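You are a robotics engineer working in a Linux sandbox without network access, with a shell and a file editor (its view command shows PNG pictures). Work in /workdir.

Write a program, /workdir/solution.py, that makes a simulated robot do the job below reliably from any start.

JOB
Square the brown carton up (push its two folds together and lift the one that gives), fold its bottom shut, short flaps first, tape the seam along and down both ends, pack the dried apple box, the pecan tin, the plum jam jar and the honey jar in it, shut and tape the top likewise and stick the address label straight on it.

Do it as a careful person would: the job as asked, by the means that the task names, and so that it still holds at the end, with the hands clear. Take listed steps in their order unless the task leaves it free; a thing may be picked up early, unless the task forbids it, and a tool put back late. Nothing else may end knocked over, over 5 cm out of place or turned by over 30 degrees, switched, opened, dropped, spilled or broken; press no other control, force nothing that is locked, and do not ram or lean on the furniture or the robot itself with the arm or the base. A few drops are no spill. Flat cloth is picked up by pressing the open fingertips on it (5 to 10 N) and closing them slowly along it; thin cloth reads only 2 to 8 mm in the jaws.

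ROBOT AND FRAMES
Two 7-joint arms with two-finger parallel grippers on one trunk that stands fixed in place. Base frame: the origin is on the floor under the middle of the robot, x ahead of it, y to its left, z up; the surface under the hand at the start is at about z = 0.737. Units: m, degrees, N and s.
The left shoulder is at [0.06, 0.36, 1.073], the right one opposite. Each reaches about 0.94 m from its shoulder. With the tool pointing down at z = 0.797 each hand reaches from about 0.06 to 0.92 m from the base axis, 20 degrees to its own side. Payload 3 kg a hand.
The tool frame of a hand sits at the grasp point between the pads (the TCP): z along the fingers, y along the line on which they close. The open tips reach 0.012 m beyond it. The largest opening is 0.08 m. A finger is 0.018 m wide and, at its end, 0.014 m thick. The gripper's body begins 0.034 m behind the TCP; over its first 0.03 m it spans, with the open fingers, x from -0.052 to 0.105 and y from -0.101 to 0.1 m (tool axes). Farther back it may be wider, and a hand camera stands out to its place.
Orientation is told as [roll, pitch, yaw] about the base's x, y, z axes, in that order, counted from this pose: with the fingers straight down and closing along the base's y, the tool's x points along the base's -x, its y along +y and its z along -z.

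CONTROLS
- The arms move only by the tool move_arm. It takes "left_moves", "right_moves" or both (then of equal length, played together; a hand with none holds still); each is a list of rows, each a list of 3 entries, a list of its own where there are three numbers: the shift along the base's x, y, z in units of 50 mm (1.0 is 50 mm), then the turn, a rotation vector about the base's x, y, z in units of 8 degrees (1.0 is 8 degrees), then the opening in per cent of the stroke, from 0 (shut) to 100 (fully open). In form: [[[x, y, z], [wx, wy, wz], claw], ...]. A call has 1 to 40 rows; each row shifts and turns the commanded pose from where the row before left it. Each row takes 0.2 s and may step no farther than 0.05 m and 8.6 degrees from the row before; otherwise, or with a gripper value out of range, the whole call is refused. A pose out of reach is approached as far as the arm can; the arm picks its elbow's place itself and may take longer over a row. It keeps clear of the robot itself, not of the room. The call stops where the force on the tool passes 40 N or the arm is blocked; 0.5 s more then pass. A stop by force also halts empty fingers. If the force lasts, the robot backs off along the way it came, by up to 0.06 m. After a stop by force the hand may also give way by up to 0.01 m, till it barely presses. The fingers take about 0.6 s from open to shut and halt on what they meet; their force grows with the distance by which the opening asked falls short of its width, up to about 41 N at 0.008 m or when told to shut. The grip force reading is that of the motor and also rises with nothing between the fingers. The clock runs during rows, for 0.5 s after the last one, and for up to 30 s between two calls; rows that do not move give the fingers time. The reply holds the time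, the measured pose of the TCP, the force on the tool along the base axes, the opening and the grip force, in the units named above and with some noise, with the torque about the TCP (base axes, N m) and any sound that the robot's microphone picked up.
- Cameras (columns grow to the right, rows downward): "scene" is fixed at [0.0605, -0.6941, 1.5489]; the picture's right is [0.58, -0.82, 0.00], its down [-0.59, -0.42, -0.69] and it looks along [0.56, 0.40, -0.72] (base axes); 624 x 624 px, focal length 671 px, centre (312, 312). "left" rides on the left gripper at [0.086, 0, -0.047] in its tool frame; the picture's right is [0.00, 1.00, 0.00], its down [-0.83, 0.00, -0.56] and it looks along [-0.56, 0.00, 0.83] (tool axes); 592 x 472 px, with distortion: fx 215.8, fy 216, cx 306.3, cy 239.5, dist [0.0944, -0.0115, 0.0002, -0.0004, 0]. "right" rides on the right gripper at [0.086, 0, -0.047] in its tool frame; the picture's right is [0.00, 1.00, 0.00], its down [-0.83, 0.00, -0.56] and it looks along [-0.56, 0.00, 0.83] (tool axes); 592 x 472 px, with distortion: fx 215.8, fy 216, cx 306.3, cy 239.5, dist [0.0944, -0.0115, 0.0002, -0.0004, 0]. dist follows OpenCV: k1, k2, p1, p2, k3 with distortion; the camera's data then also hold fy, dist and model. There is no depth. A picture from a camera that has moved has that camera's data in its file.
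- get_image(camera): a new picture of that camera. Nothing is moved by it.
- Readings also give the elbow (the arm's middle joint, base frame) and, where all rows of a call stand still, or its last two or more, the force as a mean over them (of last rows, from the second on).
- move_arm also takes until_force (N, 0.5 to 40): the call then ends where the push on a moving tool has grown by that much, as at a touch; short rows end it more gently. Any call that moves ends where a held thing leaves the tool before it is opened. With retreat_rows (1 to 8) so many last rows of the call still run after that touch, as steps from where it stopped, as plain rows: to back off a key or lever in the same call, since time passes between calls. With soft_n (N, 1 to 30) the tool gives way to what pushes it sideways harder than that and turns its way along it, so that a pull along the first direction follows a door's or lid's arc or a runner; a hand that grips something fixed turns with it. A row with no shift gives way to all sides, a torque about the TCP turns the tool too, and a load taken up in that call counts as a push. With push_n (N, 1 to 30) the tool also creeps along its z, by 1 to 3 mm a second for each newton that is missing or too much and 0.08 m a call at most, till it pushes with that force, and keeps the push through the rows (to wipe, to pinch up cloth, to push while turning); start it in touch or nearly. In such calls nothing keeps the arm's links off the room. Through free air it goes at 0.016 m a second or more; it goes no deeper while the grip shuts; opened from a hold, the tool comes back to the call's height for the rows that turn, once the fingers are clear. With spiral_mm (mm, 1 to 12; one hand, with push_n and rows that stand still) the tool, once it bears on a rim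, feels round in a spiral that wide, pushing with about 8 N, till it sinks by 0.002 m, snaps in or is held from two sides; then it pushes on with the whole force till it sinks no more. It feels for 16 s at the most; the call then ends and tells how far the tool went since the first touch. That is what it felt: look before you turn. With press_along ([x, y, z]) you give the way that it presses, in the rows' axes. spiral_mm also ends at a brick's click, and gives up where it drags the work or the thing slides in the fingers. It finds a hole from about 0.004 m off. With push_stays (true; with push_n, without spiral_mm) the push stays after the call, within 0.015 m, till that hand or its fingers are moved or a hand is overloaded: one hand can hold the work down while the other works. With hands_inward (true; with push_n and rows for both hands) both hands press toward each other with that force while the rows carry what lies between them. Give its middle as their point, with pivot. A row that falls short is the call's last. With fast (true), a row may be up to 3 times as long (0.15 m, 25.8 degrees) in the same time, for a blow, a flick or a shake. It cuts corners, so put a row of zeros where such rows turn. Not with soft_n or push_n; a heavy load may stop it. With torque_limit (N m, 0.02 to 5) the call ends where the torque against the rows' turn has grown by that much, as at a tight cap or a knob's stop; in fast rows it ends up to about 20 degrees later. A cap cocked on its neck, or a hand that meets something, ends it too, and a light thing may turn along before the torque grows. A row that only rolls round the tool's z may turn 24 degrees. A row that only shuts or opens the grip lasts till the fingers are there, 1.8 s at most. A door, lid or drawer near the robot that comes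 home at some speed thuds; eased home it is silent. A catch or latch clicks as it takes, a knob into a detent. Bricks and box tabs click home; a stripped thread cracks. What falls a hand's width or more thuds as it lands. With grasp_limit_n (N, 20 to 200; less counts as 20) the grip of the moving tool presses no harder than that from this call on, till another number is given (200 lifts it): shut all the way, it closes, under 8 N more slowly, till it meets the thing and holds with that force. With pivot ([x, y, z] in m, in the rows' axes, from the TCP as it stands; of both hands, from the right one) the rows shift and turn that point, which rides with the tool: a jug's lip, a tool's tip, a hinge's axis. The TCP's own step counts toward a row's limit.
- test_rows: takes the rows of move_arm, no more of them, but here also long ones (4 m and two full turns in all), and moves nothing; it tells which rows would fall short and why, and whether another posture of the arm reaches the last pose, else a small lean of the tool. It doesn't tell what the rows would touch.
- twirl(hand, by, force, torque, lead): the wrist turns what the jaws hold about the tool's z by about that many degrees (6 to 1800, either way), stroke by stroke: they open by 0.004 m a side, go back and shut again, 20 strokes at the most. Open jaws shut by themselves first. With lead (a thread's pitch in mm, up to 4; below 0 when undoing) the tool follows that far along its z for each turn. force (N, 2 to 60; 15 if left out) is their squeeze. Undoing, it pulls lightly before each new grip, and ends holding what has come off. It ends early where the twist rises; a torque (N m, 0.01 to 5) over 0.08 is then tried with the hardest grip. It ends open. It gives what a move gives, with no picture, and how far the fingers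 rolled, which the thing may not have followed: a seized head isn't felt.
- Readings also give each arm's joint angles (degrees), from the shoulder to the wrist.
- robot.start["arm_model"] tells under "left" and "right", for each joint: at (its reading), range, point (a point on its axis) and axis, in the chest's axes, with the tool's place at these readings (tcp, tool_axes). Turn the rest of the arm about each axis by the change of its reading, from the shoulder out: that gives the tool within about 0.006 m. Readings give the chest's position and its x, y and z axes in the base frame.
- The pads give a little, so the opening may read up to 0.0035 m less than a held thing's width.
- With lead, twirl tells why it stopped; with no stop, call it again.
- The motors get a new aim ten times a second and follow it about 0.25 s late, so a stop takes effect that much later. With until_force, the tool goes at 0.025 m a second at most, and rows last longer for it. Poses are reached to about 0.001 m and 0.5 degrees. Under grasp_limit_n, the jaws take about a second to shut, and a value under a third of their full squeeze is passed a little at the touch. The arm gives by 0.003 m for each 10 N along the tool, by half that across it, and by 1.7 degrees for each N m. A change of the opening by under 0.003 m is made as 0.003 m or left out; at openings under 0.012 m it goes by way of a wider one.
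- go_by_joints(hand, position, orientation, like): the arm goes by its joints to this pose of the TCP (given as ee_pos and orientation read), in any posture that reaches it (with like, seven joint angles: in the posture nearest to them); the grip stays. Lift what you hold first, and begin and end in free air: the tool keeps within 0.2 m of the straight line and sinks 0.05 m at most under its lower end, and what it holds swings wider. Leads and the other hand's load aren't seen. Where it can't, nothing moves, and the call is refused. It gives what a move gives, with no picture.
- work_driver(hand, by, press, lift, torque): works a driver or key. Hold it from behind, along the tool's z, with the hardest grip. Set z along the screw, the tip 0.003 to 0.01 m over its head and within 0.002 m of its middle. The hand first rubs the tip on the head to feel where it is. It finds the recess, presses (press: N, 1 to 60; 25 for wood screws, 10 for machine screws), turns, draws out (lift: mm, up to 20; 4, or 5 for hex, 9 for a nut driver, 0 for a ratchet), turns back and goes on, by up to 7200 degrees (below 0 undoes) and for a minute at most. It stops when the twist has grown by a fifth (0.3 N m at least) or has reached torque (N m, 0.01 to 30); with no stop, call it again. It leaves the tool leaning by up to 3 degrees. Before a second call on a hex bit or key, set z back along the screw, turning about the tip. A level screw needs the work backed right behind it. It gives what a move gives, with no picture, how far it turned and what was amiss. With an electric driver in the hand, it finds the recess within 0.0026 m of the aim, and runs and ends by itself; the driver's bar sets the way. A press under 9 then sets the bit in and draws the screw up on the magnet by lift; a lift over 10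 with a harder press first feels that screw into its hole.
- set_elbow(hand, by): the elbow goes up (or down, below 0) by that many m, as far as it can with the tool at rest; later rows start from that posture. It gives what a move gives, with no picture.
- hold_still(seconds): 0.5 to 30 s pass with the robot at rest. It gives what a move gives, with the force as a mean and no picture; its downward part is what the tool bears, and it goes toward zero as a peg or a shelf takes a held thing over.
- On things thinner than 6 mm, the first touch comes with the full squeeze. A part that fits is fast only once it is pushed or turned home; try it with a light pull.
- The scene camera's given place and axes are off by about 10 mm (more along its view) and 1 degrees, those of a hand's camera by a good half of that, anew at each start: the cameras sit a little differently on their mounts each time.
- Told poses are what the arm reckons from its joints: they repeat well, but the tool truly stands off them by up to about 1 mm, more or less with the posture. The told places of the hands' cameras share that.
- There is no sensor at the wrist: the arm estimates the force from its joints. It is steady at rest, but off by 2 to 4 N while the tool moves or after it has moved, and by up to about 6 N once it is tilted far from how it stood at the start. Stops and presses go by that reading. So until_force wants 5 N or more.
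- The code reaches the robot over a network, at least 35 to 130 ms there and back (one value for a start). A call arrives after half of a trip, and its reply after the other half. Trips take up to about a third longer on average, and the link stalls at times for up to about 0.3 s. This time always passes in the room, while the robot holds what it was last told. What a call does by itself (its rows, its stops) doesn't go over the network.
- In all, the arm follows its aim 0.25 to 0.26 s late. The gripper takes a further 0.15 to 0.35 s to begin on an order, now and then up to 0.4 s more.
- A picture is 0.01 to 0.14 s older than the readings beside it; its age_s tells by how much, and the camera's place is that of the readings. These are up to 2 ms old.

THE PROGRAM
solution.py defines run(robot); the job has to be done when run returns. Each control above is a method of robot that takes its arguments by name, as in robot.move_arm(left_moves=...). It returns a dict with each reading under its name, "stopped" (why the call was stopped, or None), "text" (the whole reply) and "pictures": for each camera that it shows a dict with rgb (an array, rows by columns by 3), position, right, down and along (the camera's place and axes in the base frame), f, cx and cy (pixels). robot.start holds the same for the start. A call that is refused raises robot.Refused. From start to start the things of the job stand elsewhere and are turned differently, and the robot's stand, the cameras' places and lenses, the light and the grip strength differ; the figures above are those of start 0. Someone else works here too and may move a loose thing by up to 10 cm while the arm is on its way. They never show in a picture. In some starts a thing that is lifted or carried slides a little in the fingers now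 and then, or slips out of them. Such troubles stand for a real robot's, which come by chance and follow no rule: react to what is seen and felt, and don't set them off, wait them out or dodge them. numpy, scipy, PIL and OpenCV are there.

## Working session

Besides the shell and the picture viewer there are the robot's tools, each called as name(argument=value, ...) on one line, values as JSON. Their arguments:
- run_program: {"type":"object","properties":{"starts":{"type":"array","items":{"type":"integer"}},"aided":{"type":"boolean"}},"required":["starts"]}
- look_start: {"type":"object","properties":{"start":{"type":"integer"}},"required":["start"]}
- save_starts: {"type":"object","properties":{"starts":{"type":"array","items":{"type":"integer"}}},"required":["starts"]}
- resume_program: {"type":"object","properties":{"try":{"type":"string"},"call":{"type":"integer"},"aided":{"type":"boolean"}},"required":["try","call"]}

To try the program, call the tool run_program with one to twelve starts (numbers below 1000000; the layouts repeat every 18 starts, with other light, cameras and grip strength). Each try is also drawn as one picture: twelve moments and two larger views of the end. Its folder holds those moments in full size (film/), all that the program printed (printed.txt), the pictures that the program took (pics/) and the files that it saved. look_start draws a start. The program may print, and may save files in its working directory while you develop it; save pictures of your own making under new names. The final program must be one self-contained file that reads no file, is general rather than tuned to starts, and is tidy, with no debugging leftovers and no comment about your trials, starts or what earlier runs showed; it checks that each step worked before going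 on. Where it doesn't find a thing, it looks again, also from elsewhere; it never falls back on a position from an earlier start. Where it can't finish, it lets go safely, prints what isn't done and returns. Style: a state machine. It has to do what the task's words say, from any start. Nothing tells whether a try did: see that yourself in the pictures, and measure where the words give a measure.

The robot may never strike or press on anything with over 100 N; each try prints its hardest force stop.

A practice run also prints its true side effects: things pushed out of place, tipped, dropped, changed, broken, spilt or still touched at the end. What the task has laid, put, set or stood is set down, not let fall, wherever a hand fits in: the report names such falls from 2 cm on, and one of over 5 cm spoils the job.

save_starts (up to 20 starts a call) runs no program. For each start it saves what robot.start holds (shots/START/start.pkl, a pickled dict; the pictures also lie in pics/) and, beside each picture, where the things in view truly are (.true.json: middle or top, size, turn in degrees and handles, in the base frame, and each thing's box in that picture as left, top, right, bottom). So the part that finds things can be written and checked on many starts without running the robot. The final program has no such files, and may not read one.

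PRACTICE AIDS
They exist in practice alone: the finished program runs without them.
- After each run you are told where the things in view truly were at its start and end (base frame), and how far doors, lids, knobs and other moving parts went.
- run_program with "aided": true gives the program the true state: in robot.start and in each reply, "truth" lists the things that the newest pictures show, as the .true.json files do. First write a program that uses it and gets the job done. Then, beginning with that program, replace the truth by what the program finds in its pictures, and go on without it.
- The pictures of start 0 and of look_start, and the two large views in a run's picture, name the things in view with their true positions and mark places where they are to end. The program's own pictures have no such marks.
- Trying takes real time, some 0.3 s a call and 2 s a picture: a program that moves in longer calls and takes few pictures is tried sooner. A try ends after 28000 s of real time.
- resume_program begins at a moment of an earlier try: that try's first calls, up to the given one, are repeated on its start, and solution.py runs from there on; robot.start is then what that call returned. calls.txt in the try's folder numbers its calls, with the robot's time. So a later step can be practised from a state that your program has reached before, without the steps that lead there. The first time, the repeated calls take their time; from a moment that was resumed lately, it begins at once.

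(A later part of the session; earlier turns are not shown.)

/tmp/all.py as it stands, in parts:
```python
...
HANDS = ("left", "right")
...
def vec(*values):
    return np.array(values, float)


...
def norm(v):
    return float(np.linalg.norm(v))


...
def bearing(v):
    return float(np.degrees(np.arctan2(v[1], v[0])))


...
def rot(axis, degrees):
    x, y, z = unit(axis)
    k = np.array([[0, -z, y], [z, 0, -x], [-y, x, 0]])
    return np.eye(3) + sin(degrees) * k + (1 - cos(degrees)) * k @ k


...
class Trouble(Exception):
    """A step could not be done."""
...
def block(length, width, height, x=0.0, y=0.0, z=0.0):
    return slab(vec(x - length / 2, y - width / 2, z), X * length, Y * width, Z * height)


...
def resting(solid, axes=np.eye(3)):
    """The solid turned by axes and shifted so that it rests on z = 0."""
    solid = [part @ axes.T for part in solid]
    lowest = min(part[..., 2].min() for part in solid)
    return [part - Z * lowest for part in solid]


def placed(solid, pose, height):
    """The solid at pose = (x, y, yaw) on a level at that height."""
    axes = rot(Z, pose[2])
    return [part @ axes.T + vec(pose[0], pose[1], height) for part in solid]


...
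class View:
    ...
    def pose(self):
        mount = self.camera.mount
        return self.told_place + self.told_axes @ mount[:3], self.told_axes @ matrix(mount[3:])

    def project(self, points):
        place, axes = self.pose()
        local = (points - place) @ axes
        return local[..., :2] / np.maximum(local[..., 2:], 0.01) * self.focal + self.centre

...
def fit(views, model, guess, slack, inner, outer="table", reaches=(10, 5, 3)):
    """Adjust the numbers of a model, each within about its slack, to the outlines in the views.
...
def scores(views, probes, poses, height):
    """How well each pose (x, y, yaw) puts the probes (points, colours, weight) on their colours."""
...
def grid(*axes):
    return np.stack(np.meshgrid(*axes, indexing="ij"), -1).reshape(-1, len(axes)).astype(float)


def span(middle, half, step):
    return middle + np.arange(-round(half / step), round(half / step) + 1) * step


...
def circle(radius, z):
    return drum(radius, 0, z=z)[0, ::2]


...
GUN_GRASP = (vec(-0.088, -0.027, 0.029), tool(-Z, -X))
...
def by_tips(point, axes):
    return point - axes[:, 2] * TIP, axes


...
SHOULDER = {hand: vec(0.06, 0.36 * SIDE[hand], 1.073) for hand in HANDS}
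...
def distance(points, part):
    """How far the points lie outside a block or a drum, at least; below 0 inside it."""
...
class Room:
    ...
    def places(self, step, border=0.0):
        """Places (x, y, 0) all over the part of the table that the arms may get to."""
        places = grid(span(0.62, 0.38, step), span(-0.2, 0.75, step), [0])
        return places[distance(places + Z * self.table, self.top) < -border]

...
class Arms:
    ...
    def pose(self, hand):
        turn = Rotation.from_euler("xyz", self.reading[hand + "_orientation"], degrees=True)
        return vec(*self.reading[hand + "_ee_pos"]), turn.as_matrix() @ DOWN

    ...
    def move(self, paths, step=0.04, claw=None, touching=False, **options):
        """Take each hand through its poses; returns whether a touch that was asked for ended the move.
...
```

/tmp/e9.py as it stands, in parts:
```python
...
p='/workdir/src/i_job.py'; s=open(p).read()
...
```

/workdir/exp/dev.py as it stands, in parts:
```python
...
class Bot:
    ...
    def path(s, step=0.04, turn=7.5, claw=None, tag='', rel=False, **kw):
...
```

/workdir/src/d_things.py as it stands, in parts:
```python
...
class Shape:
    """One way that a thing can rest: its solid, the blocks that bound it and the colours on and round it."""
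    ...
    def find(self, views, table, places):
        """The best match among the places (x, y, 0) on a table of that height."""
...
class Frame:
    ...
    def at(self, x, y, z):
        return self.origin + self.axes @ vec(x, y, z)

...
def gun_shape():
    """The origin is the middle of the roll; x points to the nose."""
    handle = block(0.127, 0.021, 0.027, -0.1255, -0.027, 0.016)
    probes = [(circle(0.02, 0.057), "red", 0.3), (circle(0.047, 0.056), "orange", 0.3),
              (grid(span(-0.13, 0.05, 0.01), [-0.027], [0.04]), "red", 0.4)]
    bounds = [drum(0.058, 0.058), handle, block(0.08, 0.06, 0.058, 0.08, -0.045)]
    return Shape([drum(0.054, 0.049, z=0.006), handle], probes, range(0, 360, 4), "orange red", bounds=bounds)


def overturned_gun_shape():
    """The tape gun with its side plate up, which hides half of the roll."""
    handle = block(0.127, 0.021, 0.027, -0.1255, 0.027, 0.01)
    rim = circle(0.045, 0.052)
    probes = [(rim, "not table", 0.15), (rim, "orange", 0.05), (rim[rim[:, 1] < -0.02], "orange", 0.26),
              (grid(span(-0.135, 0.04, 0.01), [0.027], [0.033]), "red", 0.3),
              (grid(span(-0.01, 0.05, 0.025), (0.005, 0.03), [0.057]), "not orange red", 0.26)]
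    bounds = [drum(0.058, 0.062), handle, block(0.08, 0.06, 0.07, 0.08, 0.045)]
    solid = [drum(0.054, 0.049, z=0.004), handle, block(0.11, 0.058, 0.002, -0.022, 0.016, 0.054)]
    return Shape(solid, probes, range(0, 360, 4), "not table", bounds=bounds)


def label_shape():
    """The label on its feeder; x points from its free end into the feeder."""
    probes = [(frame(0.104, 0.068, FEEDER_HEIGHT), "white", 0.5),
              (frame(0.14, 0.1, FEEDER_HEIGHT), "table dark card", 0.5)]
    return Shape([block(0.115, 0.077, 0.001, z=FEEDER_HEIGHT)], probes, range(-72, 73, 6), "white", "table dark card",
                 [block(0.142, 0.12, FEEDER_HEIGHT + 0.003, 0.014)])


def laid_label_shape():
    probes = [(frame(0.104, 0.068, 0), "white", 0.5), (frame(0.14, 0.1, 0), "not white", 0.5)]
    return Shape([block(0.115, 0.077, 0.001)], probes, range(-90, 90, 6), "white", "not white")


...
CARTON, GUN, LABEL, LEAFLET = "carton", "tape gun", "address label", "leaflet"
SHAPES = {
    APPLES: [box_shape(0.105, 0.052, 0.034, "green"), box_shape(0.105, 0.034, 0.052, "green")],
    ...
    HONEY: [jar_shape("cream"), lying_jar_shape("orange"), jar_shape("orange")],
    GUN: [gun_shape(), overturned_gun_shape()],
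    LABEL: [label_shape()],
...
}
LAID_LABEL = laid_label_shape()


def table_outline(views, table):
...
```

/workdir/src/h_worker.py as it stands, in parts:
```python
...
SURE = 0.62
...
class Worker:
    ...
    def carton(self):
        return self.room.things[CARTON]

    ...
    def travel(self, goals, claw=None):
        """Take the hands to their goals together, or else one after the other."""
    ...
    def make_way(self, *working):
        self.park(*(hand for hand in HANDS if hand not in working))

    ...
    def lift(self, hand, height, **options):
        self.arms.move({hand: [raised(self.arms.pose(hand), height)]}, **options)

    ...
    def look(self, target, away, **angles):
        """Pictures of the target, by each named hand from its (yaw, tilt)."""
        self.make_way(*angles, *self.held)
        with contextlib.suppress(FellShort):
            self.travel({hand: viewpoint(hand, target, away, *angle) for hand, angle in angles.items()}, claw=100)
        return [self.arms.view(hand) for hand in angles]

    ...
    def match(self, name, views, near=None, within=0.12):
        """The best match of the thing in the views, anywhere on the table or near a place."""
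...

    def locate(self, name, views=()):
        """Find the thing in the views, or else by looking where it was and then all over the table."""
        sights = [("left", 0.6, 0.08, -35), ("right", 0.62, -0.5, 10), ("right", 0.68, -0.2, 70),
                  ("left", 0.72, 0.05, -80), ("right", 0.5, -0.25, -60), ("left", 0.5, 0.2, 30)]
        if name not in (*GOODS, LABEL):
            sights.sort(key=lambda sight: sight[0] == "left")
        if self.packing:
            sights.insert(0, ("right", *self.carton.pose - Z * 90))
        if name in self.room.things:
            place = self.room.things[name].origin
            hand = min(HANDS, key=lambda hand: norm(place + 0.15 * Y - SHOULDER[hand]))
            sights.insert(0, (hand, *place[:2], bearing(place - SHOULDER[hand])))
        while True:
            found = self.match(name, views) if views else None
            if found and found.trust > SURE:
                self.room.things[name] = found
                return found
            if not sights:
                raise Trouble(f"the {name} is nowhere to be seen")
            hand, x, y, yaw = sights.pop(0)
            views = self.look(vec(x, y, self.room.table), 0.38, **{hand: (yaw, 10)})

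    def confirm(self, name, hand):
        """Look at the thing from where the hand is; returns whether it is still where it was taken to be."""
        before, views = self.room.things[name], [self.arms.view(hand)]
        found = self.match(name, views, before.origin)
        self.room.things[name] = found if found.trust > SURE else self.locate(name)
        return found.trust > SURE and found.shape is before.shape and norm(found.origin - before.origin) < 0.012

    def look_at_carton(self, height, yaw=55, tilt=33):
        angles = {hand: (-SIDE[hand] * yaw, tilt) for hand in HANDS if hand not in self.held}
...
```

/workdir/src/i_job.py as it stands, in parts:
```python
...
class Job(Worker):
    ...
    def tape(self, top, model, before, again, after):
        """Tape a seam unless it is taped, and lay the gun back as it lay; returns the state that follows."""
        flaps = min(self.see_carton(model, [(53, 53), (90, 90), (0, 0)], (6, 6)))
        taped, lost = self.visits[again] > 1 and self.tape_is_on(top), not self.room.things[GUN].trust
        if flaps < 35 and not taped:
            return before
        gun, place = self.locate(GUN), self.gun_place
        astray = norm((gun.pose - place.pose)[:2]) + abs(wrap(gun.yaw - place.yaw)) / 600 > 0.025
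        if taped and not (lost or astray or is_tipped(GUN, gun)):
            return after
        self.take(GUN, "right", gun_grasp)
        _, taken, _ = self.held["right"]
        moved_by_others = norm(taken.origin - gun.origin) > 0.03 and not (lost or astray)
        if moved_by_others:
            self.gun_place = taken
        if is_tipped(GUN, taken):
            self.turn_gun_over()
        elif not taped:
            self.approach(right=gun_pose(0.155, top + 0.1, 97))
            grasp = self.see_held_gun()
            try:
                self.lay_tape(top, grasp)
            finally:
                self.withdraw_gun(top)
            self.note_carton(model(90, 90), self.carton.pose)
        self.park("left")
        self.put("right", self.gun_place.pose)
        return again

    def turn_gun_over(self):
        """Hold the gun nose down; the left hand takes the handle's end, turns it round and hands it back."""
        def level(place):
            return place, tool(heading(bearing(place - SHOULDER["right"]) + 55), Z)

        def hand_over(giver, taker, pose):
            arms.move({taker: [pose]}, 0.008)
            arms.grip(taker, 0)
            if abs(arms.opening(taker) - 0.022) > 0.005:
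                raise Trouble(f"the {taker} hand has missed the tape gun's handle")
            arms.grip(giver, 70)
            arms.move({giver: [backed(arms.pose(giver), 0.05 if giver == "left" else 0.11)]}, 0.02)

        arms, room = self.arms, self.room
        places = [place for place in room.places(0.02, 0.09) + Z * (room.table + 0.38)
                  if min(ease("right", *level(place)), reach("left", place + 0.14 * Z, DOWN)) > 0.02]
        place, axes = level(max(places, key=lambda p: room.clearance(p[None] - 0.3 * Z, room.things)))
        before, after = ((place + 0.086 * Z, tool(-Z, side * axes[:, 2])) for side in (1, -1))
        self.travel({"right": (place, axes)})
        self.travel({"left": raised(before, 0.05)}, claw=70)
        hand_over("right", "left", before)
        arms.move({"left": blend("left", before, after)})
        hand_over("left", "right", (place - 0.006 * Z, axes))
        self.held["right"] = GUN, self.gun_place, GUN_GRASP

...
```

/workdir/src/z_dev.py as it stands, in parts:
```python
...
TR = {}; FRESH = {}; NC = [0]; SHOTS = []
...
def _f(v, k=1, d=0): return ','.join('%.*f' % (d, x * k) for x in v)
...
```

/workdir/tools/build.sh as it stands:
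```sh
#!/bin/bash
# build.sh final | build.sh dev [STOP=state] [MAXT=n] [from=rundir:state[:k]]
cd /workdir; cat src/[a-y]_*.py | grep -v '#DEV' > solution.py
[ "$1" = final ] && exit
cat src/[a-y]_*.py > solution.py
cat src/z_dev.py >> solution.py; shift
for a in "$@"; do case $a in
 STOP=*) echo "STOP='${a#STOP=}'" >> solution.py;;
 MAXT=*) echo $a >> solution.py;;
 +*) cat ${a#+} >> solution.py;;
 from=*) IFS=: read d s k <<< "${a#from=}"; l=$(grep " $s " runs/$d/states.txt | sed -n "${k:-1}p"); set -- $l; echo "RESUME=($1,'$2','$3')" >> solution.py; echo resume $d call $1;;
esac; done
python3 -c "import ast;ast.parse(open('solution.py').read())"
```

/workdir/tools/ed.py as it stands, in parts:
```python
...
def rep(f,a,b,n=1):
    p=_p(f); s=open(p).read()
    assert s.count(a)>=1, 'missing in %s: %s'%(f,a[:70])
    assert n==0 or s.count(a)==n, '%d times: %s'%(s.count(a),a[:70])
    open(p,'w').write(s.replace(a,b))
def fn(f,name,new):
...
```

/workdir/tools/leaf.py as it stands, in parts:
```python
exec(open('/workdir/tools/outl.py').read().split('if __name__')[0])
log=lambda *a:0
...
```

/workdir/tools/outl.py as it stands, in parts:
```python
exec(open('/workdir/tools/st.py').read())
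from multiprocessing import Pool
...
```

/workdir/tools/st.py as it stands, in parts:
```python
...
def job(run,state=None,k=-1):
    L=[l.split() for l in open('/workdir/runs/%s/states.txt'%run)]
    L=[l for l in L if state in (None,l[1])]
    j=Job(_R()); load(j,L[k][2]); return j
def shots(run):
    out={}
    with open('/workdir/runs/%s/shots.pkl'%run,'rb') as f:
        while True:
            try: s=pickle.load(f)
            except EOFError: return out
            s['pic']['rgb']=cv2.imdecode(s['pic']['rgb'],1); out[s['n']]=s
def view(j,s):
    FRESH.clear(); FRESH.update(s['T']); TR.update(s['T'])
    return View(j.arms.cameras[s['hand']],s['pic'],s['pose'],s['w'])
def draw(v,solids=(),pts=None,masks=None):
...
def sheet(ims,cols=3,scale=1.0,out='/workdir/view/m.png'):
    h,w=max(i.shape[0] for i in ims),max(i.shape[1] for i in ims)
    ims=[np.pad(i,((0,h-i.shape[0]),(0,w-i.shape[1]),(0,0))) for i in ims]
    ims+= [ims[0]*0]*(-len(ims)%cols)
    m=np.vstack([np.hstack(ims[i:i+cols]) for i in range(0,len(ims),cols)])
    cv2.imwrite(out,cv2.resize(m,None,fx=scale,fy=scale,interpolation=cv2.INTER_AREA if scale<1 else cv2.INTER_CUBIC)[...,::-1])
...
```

View /workdir/view/m.png

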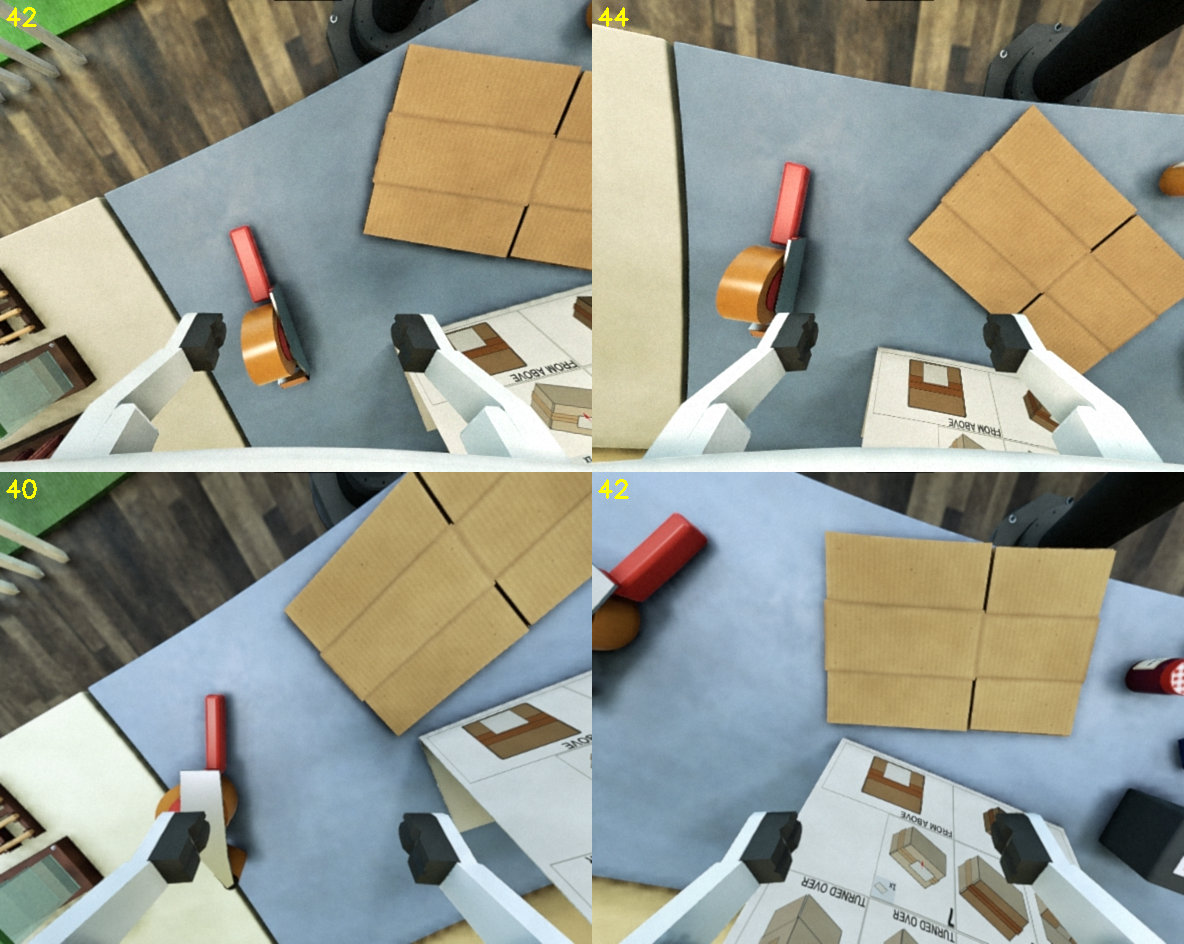

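```bash
cd /workdir && cat tools/st.py tools/ed.py; cat tools/l.sh; cat exp/slip.py exp/drop.py
```

```text
"""offline access to a dev run: job(run,state,k), shots(run), view(job,shot), plan(job, extra point sets)"""
import glob,pickle,os,sys
_src=''.join(open(f).read() for f in sorted(glob.glob('/workdir/src/[a-z]_*.py')))
open('/tmp/all.py','w').write(_src)
exec(compile(_src,'/tmp/all.py','exec'))
def log(*a): print(*a)
class _R:
    start=pickle.load(open('/workdir/shots/0/start.pkl','rb')); Refused=KeyError
def job(run,state=None,k=-1):
    L=[l.split() for l in open('/workdir/runs/%s/states.txt'%run)]
    L=[l for l in L if state in (None,l[1])]
    j=Job(_R()); load(j,L[k][2]); return j
def shots(run):
    out={}
    with open('/workdir/runs/%s/shots.pkl'%run,'rb') as f:
        while True:
            try: s=pickle.load(f)
            except EOFError: return out
            s['pic']['rgb']=cv2.imdecode(s['pic']['rgb'],1); out[s['n']]=s
def view(j,s):
    FRESH.clear(); FRESH.update(s['T']); TR.update(s['T'])
    return View(j.arms.cameras[s['hand']],s['pic'],s['pose'],s['w'])
def draw(v,solids=(),pts=None,masks=None):
    im=np.ascontiguousarray(np.clip(v.rgb,0,255).astype(np.uint8))
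    if masks: im[v.mask(masks)]=(255,0,255)
    for so in solids:
        for part in so:
            P=np.round(v.project(part)*16).astype(np.int32)
            for r in P: cv2.polylines(im,[r],True,(0,255,0),1,cv2.LINE_AA,4)
            if part.shape[1]==4:
                for a,b in zip(*P): cv2.line(im,tuple(map(int,a)),tuple(map(int,b)),(0,255,0),1,cv2.LINE_AA,4)
    if pts is not None:
        for p in v.project(pts): cv2.circle(im,(int(p[0]),int(p[1])),1,(255,0,0),-1)
    return im
def sheet(ims,cols=3,scale=1.0,out='/workdir/view/m.png'):
    h,w=max(i.shape[0] for i in ims),max(i.shape[1] for i in ims)
    ims=[np.pad(i,((0,h-i.shape[0]),(0,w-i.shape[1]),(0,0))) for i in ims]
    ims+= [ims[0]*0]*(-len(ims)%cols)
    m=np.vstack([np.hstack(ims[i:i+cols]) for i in range(0,len(ims),cols)])
    cv2.imwrite(out,cv2.resize(m,None,fx=scale,fy=scale,interpolation=cv2.INTER_AREA if scale<1 else cv2.INTER_CUBIC)[...,::-1])
def plan(j,*sets):
    im=np.full((450,700,3),255,np.uint8)
    px=lambda p:np.stack([250-p[...,1]*500,(1.15-p[...,0])*500],-1).astype(np.int32)
    cv2.polylines(im,[px(j.room.top[0])],True,(0,0,0))
    for s,c in zip(sets,((255,0,0),(0,160,0),(0,0,255))):
        for p,q in zip(px(s),s):
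            if q[2]-j.room.table<.08: cv2.circle(im,tuple(map(int,p)),1,c,-1)
    for n,f in j.room.things.items():
        for b in f.blocks: cv2.polylines(im,[cv2.convexHull(px(b.reshape(-1,3)))],True,(0,0,0))
        cv2.putText(im,n[:5],tuple(map(int,px(f.origin))),0,.4,(0,0,0))
    return im
def dump(job): return ''
def calibrated(run):
    global log
    keep,log=log,lambda *a:0
    j=job(run,'survey'); S=shots(run); V=[view(j,s) for s in list(S.values())[:8]]
    T=list(S.values())[3]['T']; c=(vec(*T['brown carton']['centre'])+T['brown carton back wall']['centre'])/2
    j.room.table=TR['pecan tin']['foot_top_z'][0]; j.map_room(V,[c[0],c[1],T['brown carton']['yaw']],.0001); log=keep; return j
"""usage: from ed import *; rep(file, old, new); fn(file, name, newtext) replaces a def/class block"""
import re,glob
def _p(f): return glob.glob('/workdir/src/%s_*.py'%f)[0] if len(f)==1 else f
def rep(f,a,b,n=1):
    p=_p(f); s=open(p).read()
    assert s.count(a)>=1, 'missing in %s: %s'%(f,a[:70])
    assert n==0 or s.count(a)==n, '%d times: %s'%(s.count(a),a[:70])
    open(p,'w').write(s.replace(a,b))
def fn(f,name,new):
    p=_p(f); L=open(p).read().split('\n')
    idx=[i for i,l in enumerate(L) if re.match(r'( {4})?(def|class) %s\b'%name,l)]
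    assert len(idx)==1,(name,idx)
    i=idx[0]; ind=len(L[i])-len(L[i].lstrip()); j=i+1
    while j<len(L) and (not L[j].strip() or len(L[j])-len(L[j].lstrip())>ind): j+=1
    if new.strip():
        while not L[j-1].strip(): j-=1
        L[i:j]=new.strip('\n').split('\n')
    else: L[i:j]=[]
    open(p,'w').write('\n'.join(L))
#!/bin/bash
# l.sh run start [from-state] [to-state]  : compact log
f=/workdir/runs/$1_start$2/log.txt
awk -v a="== $3" -v b="== ${4:-ZZZ}" 'index($0,a)==1{p=1} index($0,b)==1{exit} p' $f | grep -v -E '^#[0-9]+ (pic|>look|>park|park|lift|release|>take|>put) ' | sed -E 's/ (lw|rw|bw)8[0-9]//g; s/ t90//; s/ w80//g' | cut -c1-${W:-260}

SL = {'n': 0, 'max': 4, 'rng': None, 'job': None, 'p': .012, 'pin': .05, 'names': GOODS}
_init = Job.__init__
def init(self, robot):
    _init(self, robot); SL['job'] = self; SL['rng'] = np.random.default_rng(int(1e5 * abs(robot.start['left_ee_pos'][1])) + SL.get('seed', 0))
Job.__init__ = init
_c2 = Arms.call
def call2(self, control, **k):
    j = SL['job']
    if control == 'move_arm' and SL['n'] < SL['max'] and 'until_force' not in k and 'grasp_limit_n' not in k:
        for h, (name, f, g) in j.held.items():
            rows = k.get(h + '_moves')
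            if not rows or name not in SL['names'] or len(rows) < 3: continue
            p = self.pose(h)[0].copy()
            for i, r in enumerate(rows):
                p += vec(*r[0]) * .05
                over = j.packing and np.all(np.abs(j.carton.local(p)[:2]) < (.1, .06))
                if SL['rng'].random() < (SL['pin'] if over else SL['p']):
                    SL['n'] += 1; w = min(100, (self.opening(h) + .012) / .0008)
                    r = _c2(self, control, **{h + '_moves': rows[:max(0, i - 1)] + [[a, b, w] for a, b, _ in rows[max(0, i - 1):i + 3]]})
                    t = TR.get({GUN: 'red tape gun'}.get(name, name)); log('SLIP', name, _f(p, 1000), 'over' if over else '')
                    self.grip(h, 0) if 0 else None
                    return {**r, 'stopped': 'the held thing left the tool'}
    return _c2(self, control, **k)
Arms.call = call2

def lay_out(self):
    A = self.arms; T = self.room.table
    self.reserved = np.zeros((0, 3))
    for name, ang in ((JAM, 90), (HONEY, 145), (APPLES, 80), (PECANS, 80)):
        try:
            f = self.room.things[name]
            def choose(found):
                G = self.grasps(name, found, "left")
                if name == HONEY: G = sorted(G, key=lambda g: g[1][2, 0] + 0.3 * (found.axes @ g[1])[0, 0] * -1)
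                if not G: raise Trouble('none')
                return G[0]
            self.park("right")
            g = self.take(name, "left", choose)
            P = self.room.places(0.02, 0.08) + Z * (T + .002)
            P = P[(P[:, 0] < .66) & (P[:, 1] > -.15) & (P[:, 1] < .4)]
            p = P[self.room.clearance(P[:, None], self.room.things).argmax()]
            lean0 = np.degrees(np.arcsin(g[1][2, 0]))
            if 'jar' in name: pose = (p + Z * .06, tool(leaning(X, min(ang + lean0, 88)), Z))
            else: pose = (p + Z * .085, tool(leaning(X, ang), Y))
            if name == HONEY: pose = (p + Z * .16, tool(leaning(X, 108), Z))
            log('drop', name, p, lean0)
            self.travel({"left": raised(pose, .05)}); A.move({"left": [pose]}, .01, until_force=12)
            self.release("left", 100); A.move({"left": [raised(backed(pose, .08), .05), raised(backed(pose, .08), .15)]})
            self.look(p, .35, left=(-20, 12))
            t = TR[name]; log('now', name, t['centre'], t['yaw'], t['tilt'], t.get('size'))
            self.room.things[name] = Found(f.shape, [*t['centre'][:2], t['yaw']], T, 1)
        except Trouble as e:
            log('TR', e); self.recover()
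    for name in GOODS:
        for away, a in ((.4, (-50, 12)), (.2, (0, 30))): self.look(self.room.things[name].origin, away, left=a)
    self.look(vec(.58, 0, T), .42, right=(60, 18))
    raise SystemExit
Job.lay_out = lay_out
```

```bash
cd /workdir && cat > /tmp/e.py <<'EOF'
import sys; sys.path.insert(0,'/workdir/tools')
from ed import *
rep('d','''def label_shape():''','''def standing_gun_shape():
    """The tape gun on its roller and the end of its handle, with the side plate to its left."""
    probes = [(circle(0.018, 0.1), "orange", 0.35), (circle(0.02, 0.06), "not table", 0.1),
              (grid(span(-0.135, 0.04, 0.01), [0], [0.02]), "red", 0.4),
              (grid(span(0, 0.03, 0.015), (-0.06, 0.06), [0.1]), "not orange", 0.15)]
    solid = resting([part - Z * 0.03 for part in gun_shape().solid], rot(Y, -7) @ rot(X, 90))
    return Shape(solid, probes, range(0, 360, 4), "orange red", bounds=[block(0.32, 0.06, 0.115, -0.035)])


def label_shape():''')
rep('d','[gun_shape(), overturned_gun_shape()]','[gun_shape(), overturned_gun_shape(), STANDING_GUN]')
rep('d','''SHAPES = {''','''STANDING_GUN, LAID_LABEL = standing_gun_shape(), laid_label_shape()
SHAPES = {''')
rep('d','''}
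LAID_LABEL = laid_label_shape()
''','''}
''')
EOF
python3 /tmp/e.py; cat > /tmp/t.py <<'EOF'
exec(open('/workdir/tools/st.py').read())
ims=[]
for run,ns in (('074_start1033',(42,44)),('074_start1022',(40,42)),('074_start1023',(39,45))):
    j=job(run); S=shots(run)
    for n in ns:
        v=view(j,S[n]); P=j.room.places(.01)
        F=[s.find([v],j.room.table,P) for s in SHAPES[GUN]]
        print(run,n,[('%.2f'%f.trust,_f(f.pose,1,3)) for f in F], TR['red tape gun']['centre'],TR['red tape gun']['yaw'])
        b=max(F,key=lambda f:f.trust); ims.append(draw(v,[placed(b.shape.solid,b.pose,j.room.table)]))
sheet(ims[:4],2)
EOF
python3 /tmp/t.py
```

```text
074_start1033 42 [('0.18', '0.717,-0.670,354.013'), ('0.49', '0.736,-0.705,361.398'), ('0.40', '0.712,-0.692,357.275')] [0.678, -0.689, 0.794] -3.0
074_start1033 44 [('0.18', '0.717,-0.677,349.835'), ('0.46', '0.733,-0.708,358.673'), ('0.44', '0.711,-0.693,357.078')] [0.678, -0.689, 0.794] -3.0
074_start1022 40 [('0.23', '0.582,-0.909,320.425'), ('0.21', '0.440,-0.390,288.000'), ('0.23', '0.606,-0.935,331.449')] [0.524, -0.922, 0.761] -38.0
074_start1022 42 [('0.29', '0.581,-0.908,317.913'), ('0.22', '0.748,-0.492,252.111'), ('0.41', '0.556,-0.830,-0.505')] [0.524, -0.922, 0.761] -38.0
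074_start1023 39 [('0.90', '0.849,-0.684,36.000'), ('0.62', '0.851,-0.684,56.783'), ('0.54', '0.821,-0.675,60.740')] [0.824, -0.713, 0.769] 36.0
074_start1023 45 [('0.87', '0.848,-0.683,35.874'), ('0.61', '0.849,-0.683,55.652'), ('0.38', '0.769,-0.623,148.059')] [0.824, -0.713, 0.769] 36.0
```

```bash
cd /workdir && cat > /tmp/t.py <<'EOF'
exec(open('/workdir/tools/st.py').read())
ims=[]
for run,ns in (('074_start1033',(42,44)),):
    j=job(run); S=shots(run)
    for n in ns:
        v=view(j,S[n]); P=j.room.places(.01)
        b=STANDING_GUN.find([v],j.room.table,P)
        print([scores([v],[p],b.pose[None],j.room.table)[0]/p[2] for p in b.shape.probes], fit([v],lambda p:placed(b.shape.solid,p,j.room.table),b.pose,(.01,.01,8),"not table")[1],fit([v],lambda p:placed(b.shape.solid,p,j.room.table),b.pose,(.01,.01,8),"orange red")[1])
        c=v.project(b.at(-.04,0,.05)).astype(int)
        for m in (None,'orange','red','card'):
            ims.append(draw(v,[placed(b.shape.solid,b.pose,j.room.table)] if m is None else [],pts=np.vstack([placed([p[0]],b.pose,j.room.table)[0] for p in b.shape.probes]) if m=='red' else None,masks=m)[c[1]-100:c[1]+100,c[0]-60:c[0]+60])
sheet(ims,4,2)
EOF
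python3 /tmp/t.py
```

```text
[np.float64(0.5), np.float64(1.0), np.float64(0.1111111111111111), np.float64(1.0)] 0.589041095890411 0.5068493150684932
[np.float64(0.37499999999999994), np.float64(1.0), np.float64(0.2222222222222222), np.float64(0.8571428571428571)] 0.5774647887323944 0.49295774647887325
```

View /workdir/view/m.png

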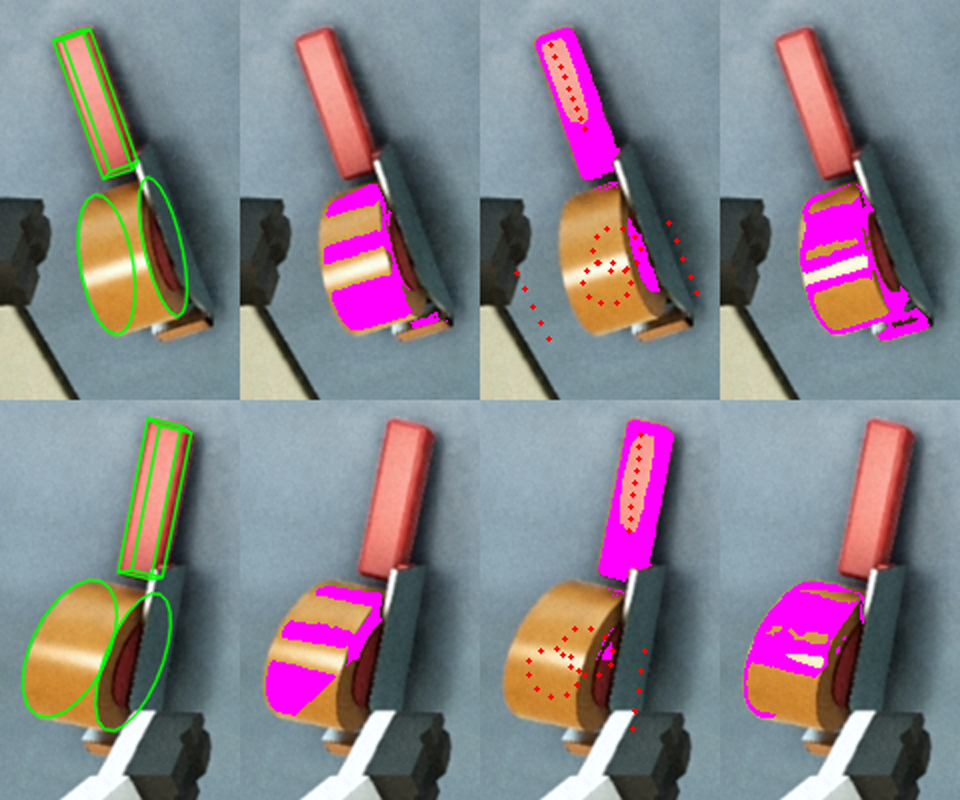

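```bash
cd /workdir && cat > /tmp/e.py <<'EOF'
import sys; sys.path.insert(0,'/workdir/tools')
from ed import *
fn('d','standing_gun_shape','''
def standing_gun_shape():
    """The tape gun on its roller and the end of its handle, with the side plate to its left."""
    probes = [(circle(0.018, 0.1), "orange card cream white", 0.26), (circle(0.03, 0.08), "orange red", 0.08),
              (grid(span(-0.135, 0.04, 0.01), [0], [0.02]), "red pink", 0.4),
              (grid(span(0, 0.03, 0.015), (-0.06, 0.06), [0.07]), "not orange red", 0.26)]
    solid = resting([part - Z * 0.03 for part in gun_shape().solid], rot(Y, -7) @ rot(X, 90))
    return Shape(solid, probes, range(0, 360, 4), "not table", bounds=[block(0.32, 0.06, 0.115, -0.035)])
''')
rep('d','''[-0.027], [0.04]), "red", 0.4)''','''[-0.027], [0.04]), "red pink", 0.4)''')
rep('d','''[0.027], [0.033]), "red", 0.3)''','''[0.027], [0.033]), "red pink", 0.3)''')
rep('f','span(-0.2, 0.75, step)','span(-0.24, 0.8, step)')
fn('h','locate','''
    def locate(self, name, views=()):
        """Find the thing in the views, or else where it was, where it seems to be and all over the table."""
        def sight_of(found):
            hand = min(HANDS, key=lambda hand: norm(found.origin + 0.15 * Y - SHOULDER[hand]))
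            return hand, *found.origin[:2], bearing(found.origin - SHOULDER[hand])

        sights = [("left", 0.6, 0.08, -35), ("right", 0.62, -0.5, 10), ("right", 0.68, -0.2, 70),
                  ("left", 0.72, 0.05, -80), ("right", 0.5, -0.25, -60), ("left", 0.5, 0.2, 30)]
        if name not in (*GOODS, LABEL):
            sights.insert(2, ("right", 0.6, -0.75, -35))
            sights.sort(key=lambda sight: sight[0] == "left")
        if self.packing:
            sights.insert(0, ("right", *self.carton.pose - Z * 90))
        if name in self.room.things:
            sights.insert(0, sight_of(self.room.things[name]))
        likeliest = 0.4
        while True:
            found = self.match(name, views) if views else None
            if found and found.trust > SURE:
                self.room.things[name] = found
                return found
            if found and found.trust > likeliest:
                likeliest = found.trust + 0.05
                sights.insert(1, sight_of(found))
            if not sights:
                raise Trouble(f"the {name} is nowhere to be seen")
            hand, x, y, yaw = sights.pop(0)
            views = self.look(vec(x, y, self.room.table), 0.38, **{hand: (yaw, 10)})
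''')
rep('i','''        astray = norm((gun.pose''','''        if gun.shape is STANDING_GUN:
            self.lay_gun_over(gun)
            return again
        astray = norm((gun.pose''')
rep('i','''    def turn_gun_over(self):''','''    def lay_gun_over(self, gun):
        """Tip the standing gun onto its side plate."""
        beside, beyond = gun(*(by_tips(vec(0, y, 0.095), GUN_GRASP[1]) for y in (-0.06, 0.03)))
        self.make_way("right")
        self.travel({"right": beside}, claw=0)
        self.arms.move({"right": [beyond]}, 0.005)
        self.lift("right", 0.06)
        gun.trust = 0

    def turn_gun_over(self):''')
EOF
python3 /tmp/e.py; cat > /tmp/t.py <<'EOF'
exec(open('/workdir/tools/st.py').read())
ims=[]
for run,ns in (('074_start1033',(42,44)),('074_start1022',(40,42)),('074_start1023',(39,45))):
    j=job(run); S=shots(run)
    for n in ns:
        v=view(j,S[n]); P=j.room.places(.01)
        F=[s.find([v],j.room.table,P) for s in SHAPES[GUN]]
        print(run,n,[('%.2f'%f.trust,_f(f.pose,1,3)) for f in F], TR['red tape gun']['centre'],TR['red tape gun']['yaw'])
    print(distance(vec(.552,-.944,j.room.table),j.room.top))
EOF
python3 /tmp/t.py; cat tools/seeall.py
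```

```text
074_start1033 42 [('0.31', '0.717,-0.677,350.413'), ('0.59', '0.734,-0.706,1.433'), ('0.81', '0.713,-0.692,-2.528')] [0.678, -0.689, 0.794] -3.0
074_start1033 44 [('0.29', '0.717,-0.677,349.835'), ('0.59', '0.715,-0.705,0.219'), ('0.81', '0.711,-0.693,-2.751')] [0.678, -0.689, 0.794] -3.0
0.08714645186347914
074_start1022 40 [('0.34', '0.582,-0.909,320.425'), ('0.25', '0.439,-0.990,272.962'), ('0.43', '0.401,-0.927,256.328')] [0.524, -0.922, 0.761] -38.0
074_start1022 42 [('0.29', '0.581,-0.908,318.194'), ('0.21', '0.920,-0.320,212.000'), ('0.46', '0.553,-0.822,3.718')] [0.524, -0.922, 0.761] -38.0
-0.057702174998099376
074_start1023 39 [('0.90', '0.849,-0.684,36.000'), ('0.62', '0.851,-0.684,56.783'), ('0.58', '0.638,-0.875,213.681')] [0.824, -0.713, 0.769] 36.0
074_start1023 45 [('0.87', '0.848,-0.683,35.874'), ('0.61', '0.849,-0.683,55.652'), ('0.67', '0.635,-0.866,210.511')] [0.824, -0.713, 0.769] 36.0
-0.0008400460643431806
"""re-run the carton looks of past runs offline. usage: seeall.py runglobs"""
exec(open('/workdir/tools/st.py').read())
import re,collections
log=lambda *a:0
R=collections.defaultdict(list); rng=np.random.default_rng(0)
G={'square':lambda j:j.see_carton(lying_carton,[(s,) for s in (j.shear,2,20,45,70,90)],[6]),
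   'turn':lambda j:j.see_carton(bottom_up,[(0,0,87,90),(0,0,0,90)],(2,2,2,3)),
   'tape_bottom':lambda j:j.see_carton(lambda r,l:bottom_up(r,l,88),[(53,53),(90,90),(0,0)],(6,6)),
   'tape_top':lambda j:j.see_carton(lambda r,l:upright(r,l,85,85),[(53,53),(90,90),(0,0)],(6,6))}
for k in 'splay pack fold_top_short fold_top_long'.split(): G[k]=Job.see_top_flaps
for d in sorted(sum((glob.glob('/workdir/runs/%s_*'%g) for g in sys.argv[1:]),[])):
    run=d.split('/')[-1]; j=job(run); S=shots(run); L=open(d+'/log.txt').read().split('\n'); pics=[]; j.shear=2
    for l in L:
        if re.match(r'#\d+ pic',l): pics.append(int(l.split()[0][1:]))
        m=re.match(r'   see carton (\S+) ',l)
        if m and S[pics[-1]]['state'] in G:
            st=S[pics[-1]]['state']; V=[view(j,S[n]) for n in pics[-2:]]; p=vec(*map(float,m[1].split(',')))
            j.note_carton(lying_carton(2),p+rng.normal(size=3)*(.005,.005,1.5)); j.look_at_carton=lambda *a:V; t0=time.time()
            key=' '.join(re.sub(r'\d+',lambda k:str(int(round(int(k[0])/26)*26)),w) for w in l.split('|')[1].split() if ('w' not in w or st=='square') and not re.search(r'f(8[5-9]|-?\d)$',w))
            try: a=G[st](j)
            except Trouble: print('FAIL',run,pics[-1],l); continue
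            j.shear=90; R[st,key].append([*(j.carton.pose-p)*(1000,1000,1),*a,j.carton.trust*100,(time.time()-t0)*10])
for k,v in sorted(R.items()):
    v=np.array(v); print(k,len(v),' '.join('%.0f..%.0f'%x for x in zip(v.min(0),v.max(0))))
```

```bash
cd /workdir && cat > /tmp/e.py <<'EOF'
import sys; sys.path.insert(0,'/workdir/tools')
from ed import *
fn('d','standing_gun_shape','''
def standing_gun_shape():
    """The tape gun on its roller and the end of its handle, with the side plate to its left."""
    probes = [(circle(0.018, 0.1), "orange card", 0.14), (circle(0.03, 0.08), "orange red card", 0.26),
              (grid(span(-0.135, 0.04, 0.01), [0], [0.02]), "red pink", 0.3),
              (grid(span(-0.14, 0.03, 0.015), (-0.04, 0.04), [0.01]), "table", 0.1),
              (grid(span(0, 0.03, 0.015), (-0.06, 0.06), [0.07]), "not orange red", 0.2)]
    solid = resting([part - Z * 0.03 for part in gun_shape().solid], rot(Y, -7) @ rot(X, 90))
    return Shape(solid, probes, range(0, 360, 4), "not table", bounds=[block(0.32, 0.06, 0.115, -0.035)])
''')
EOF
python3 /tmp/e.py; grep -B1 "see tape" runs/073_start1033/log.txt | grep pic | awk '{print $1}' | tr -d '#' | tr '\n' ' '; cat > /tmp/t.py <<'EOF'
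exec(open('/workdir/tools/st.py').read())
for run,ns in (('074_start1033',(42,44)),('074_start1022',(40,42)),('074_start1023',(39,45)),('073_start1033',range(180,215))):
    j=job(run); S=shots(run)
    for n in ns:
        if n not in S or S[n]['hand']=='left': continue
        v=view(j,S[n]); P=j.room.places(.01)
        F=[s.find([v],j.room.table,P) for s in SHAPES[GUN]]
        print(run,n,[('%.2f'%f.trust,_f(f.pose,1,2)) for f in F], FRESH.get('red tape gun',{}).get('centre'))
EOF
python3 /tmp/t.py
```

```text
168 170 190 192 194 196 200 202 204 215 217 219 221 225 227 229 240 242 244 246 250 252 254 265 267 269 271 276 278 280 074_start1033 42 [('0.31', '0.72,-0.68,350.41'), ('0.59', '0.73,-0.71,1.43'), ('0.81', '0.71,-0.69,357.38')] [0.678, -0.689, 0.794]
074_start1033 44 [('0.29', '0.72,-0.68,349.84'), ('0.59', '0.72,-0.71,0.22'), ('0.80', '0.71,-0.69,-2.75')] [0.678, -0.689, 0.794]
074_start1022 40 [('0.34', '0.58,-0.91,320.43'), ('0.25', '0.44,-0.99,272.96'), ('0.32', '0.55,-0.50,127.53')] [0.524, -0.922, 0.761]
074_start1022 42 [('0.29', '0.58,-0.91,318.19'), ('0.21', '0.92,-0.32,212.00'), ('0.31', '0.46,-0.57,41.43')] None
074_start1023 39 [('0.90', '0.85,-0.68,36.00'), ('0.62', '0.85,-0.68,56.78'), ('0.61', '0.82,-0.68,59.67')] [0.824, -0.713, 0.769]
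074_start1023 45 [('0.87', '0.85,-0.68,35.87'), ('0.61', '0.85,-0.68,55.65'), ('0.58', '0.82,-0.67,58.39')] [0.824, -0.713, 0.769]
073_start1033 183 [('0.07', '0.57,0.17,327.34'), ('0.35', '0.73,0.11,13.91'), ('0.33', '0.60,-0.17,19.59')] None
073_start1033 186 [('0.15', '0.67,-0.57,128.00'), ('0.28', '0.87,-0.05,192.97'), ('0.31', '0.49,-0.18,56.61')] None
073_start1033 188 [('0.13', '0.62,-0.07,0.00'), ('0.31', '0.53,0.01,53.95'), ('0.30', '0.44,-0.02,255.49')] None
073_start1033 190 [('0.38', '0.71,-0.59,16.87'), ('0.94', '0.71,-0.59,38.73'), ('0.51', '0.70,-0.59,34.95')] [0.676, -0.609, 0.776]
073_start1033 192 [('0.23', '0.69,-0.55,35.50'), ('0.83', '0.71,-0.59,38.66'), ('0.32', '0.63,-0.20,35.26')] [0.676, -0.61, 0.775]
073_start1033 194 [('0.05', '0.62,0.14,0.00'), ('0.31', '0.96,-0.22,112.00'), ('0.30', '0.68,0.03,145.15')] None
073_start1033 196 [('0.03', '0.65,-0.55,39.68'), ('0.30', '0.72,0.01,16.51'), ('0.31', '0.49,-0.10,37.06')] None
073_start1033 208 [('0.05', '0.57,0.17,327.01'), ('0.32', '0.74,0.02,184.08'), ('0.33', '0.57,-0.17,23.10')] None
073_start1033 211 [('0.19', '0.59,-0.58,148.00'), ('0.31', '0.90,-0.05,209.94'), ('0.30', '0.66,-0.18,60.28')] None
073_start1033 213 [('0.16', '0.58,-0.02,1.25'), ('0.29', '0.45,-0.08,72.00'), ('0.31', '0.55,-0.20,160.61')] None
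```

```bash
cd /workdir && tools/build.sh dev STOP=flip MAXT=2 from=073_start1033:tape_bottom:2
```

```text
resume 073_start1033 call 180
```

resume_program(try="073_start1033", call=180, aided=true)

```text
start 1033: the program ran to its end; ended at 612 s after 104 calls; force stops 0; side effects: none; picture: runs/075_start1033/film.png
truly, at the start (base frame, m): brown carton middle [0.65, -0.17, 0.75], turned -122.0 degrees; dried apple box middle [0.461, 0.055, 0.765], turned -97.0 degrees; brown carton inside top [0.612, -0.146, 0.837], turned -122.0 degrees; pecan tin middle [0.513, 0.206, 0.763], turned 119.0 degrees; plum jam jar middle [0.414, 0.244, 0.777], turned 98.0 degrees; honey jar middle [0.452, -0.094, 0.777], turned -88.0 degrees; address label middle [0.697, 0.105, 0.823], turned -69.0 degrees; brown carton back wall middle [0.561, -0.314, 0.76], turned to 178.0 degrees (shut 90.0, open 0.0); brown carton back top flap middle [0.641, -0.364, 0.76], turned to 0.0 degrees (shut 90.0, open 0.0); brown carton right wall middle [0.542, -0.344, 0.753], turned to 2.0 degrees (shut 90.0, open 0.0); brown carton right top flap middle [0.619, -0.391, 0.753], turned to -0.0 degrees (shut 90.0, open 0.0); brown carton back bottom flap middle [0.481, -0.265, 0.76], turned to 0.0 degrees (shut 90.0, open 0.0); brown carton right bottom flap middle [0.466, -0.297, 0.753], turned to -0.0 degrees (shut 90.0, open 0.0); label feeder middle [0.722, 0.114, 0.786], turned -69.0 degrees; red tape gun middle [0.637, -0.544, 0.777], turned 23.0 degrees; brown carton front top flap middle [0.73, -0.219, 0.75], turned to 0.0 degrees (shut 90.0, open 0.0)
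truly, at the end (base frame, m): brown carton middle [0.585, -0.194, 0.885], turned 16.0 degrees; dried apple box middle [0.522, 0.219, 0.765], turned -52.0 degrees; brown carton inside top [0.562, -0.111, 0.929], turned 16.0 degrees; pecan tin middle [0.757, 0.279, 0.763], turned 29.0 degrees; plum jam jar middle [0.414, 0.244, 0.777], turned 98.0 degrees; honey jar middle [0.62, 0.221, 0.777], turned -88.0 degrees; address label middle [0.697, 0.105, 0.823], turned -69.0 degrees; red tape gun middle [0.637, -0.546, 0.777], turned 24.0 degrees; brown carton front bottom flap middle [0.573, -0.153, 0.935], turned to 90.2 degrees (shut 90.0, open 0.0); leaflet middle [0.928, -0.293, 0.881], turned -90.0 degrees; strainer hopper middle [0.62, 0.583, 0.784], turned -87.0 degrees; brown carton front top flap middle [0.585, -0.193, 0.791], turned to 1.4 degrees (shut 90.0, open 0.0); brown carton left bottom flap middle [0.489, -0.132, 0.931], turned to 90.1 degrees (shut 90.0, open 0.0); brown carton right bottom flap middle [0.64, -0.088, 0.931], turned to 90.0 degrees (shut 90.0, open 0.0)
truly, parts that move: brown carton back wall turns from 90 (shut) to 0 (open) degrees: 178 at the start, 45 to 178 on the way, 91.9 at the end; brown carton back top flap turns from 90 (shut) to 0 (open) degrees: 0 at the start, -0.1 to 1.6 on the way, 1.4 at the end; brown carton right wall turns from 90 (shut) to 0 (open) degrees: 2 at the start, 2 to 135 on the way, 88.1 at the end; brown carton right top flap turns from 90 (shut) to 0 (open) degrees: -0 at the start, -0 to -0 on the way, -0 at the end; brown carton back bottom flap turns from 90 (shut) to 0 (open) degrees: 0 at the start, 0 to 90.3 on the way, 90.3 at the end; brown carton right bottom flap turns from 90 (shut) to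 0 (open) degrees: -0 at the start, -0 to 144.1 on the way, 90 at the end; brown carton front top flap turns from 90 (shut) to 0 (open) degrees: 0 at the start, -0.8 to 1.4 on the way, 1.4 at the end; brown carton left bottom flap turns from 90 (shut) to 0 (open) degrees: 0 at the start, 0 to 147.4 on the way, 90.1 at the end
```

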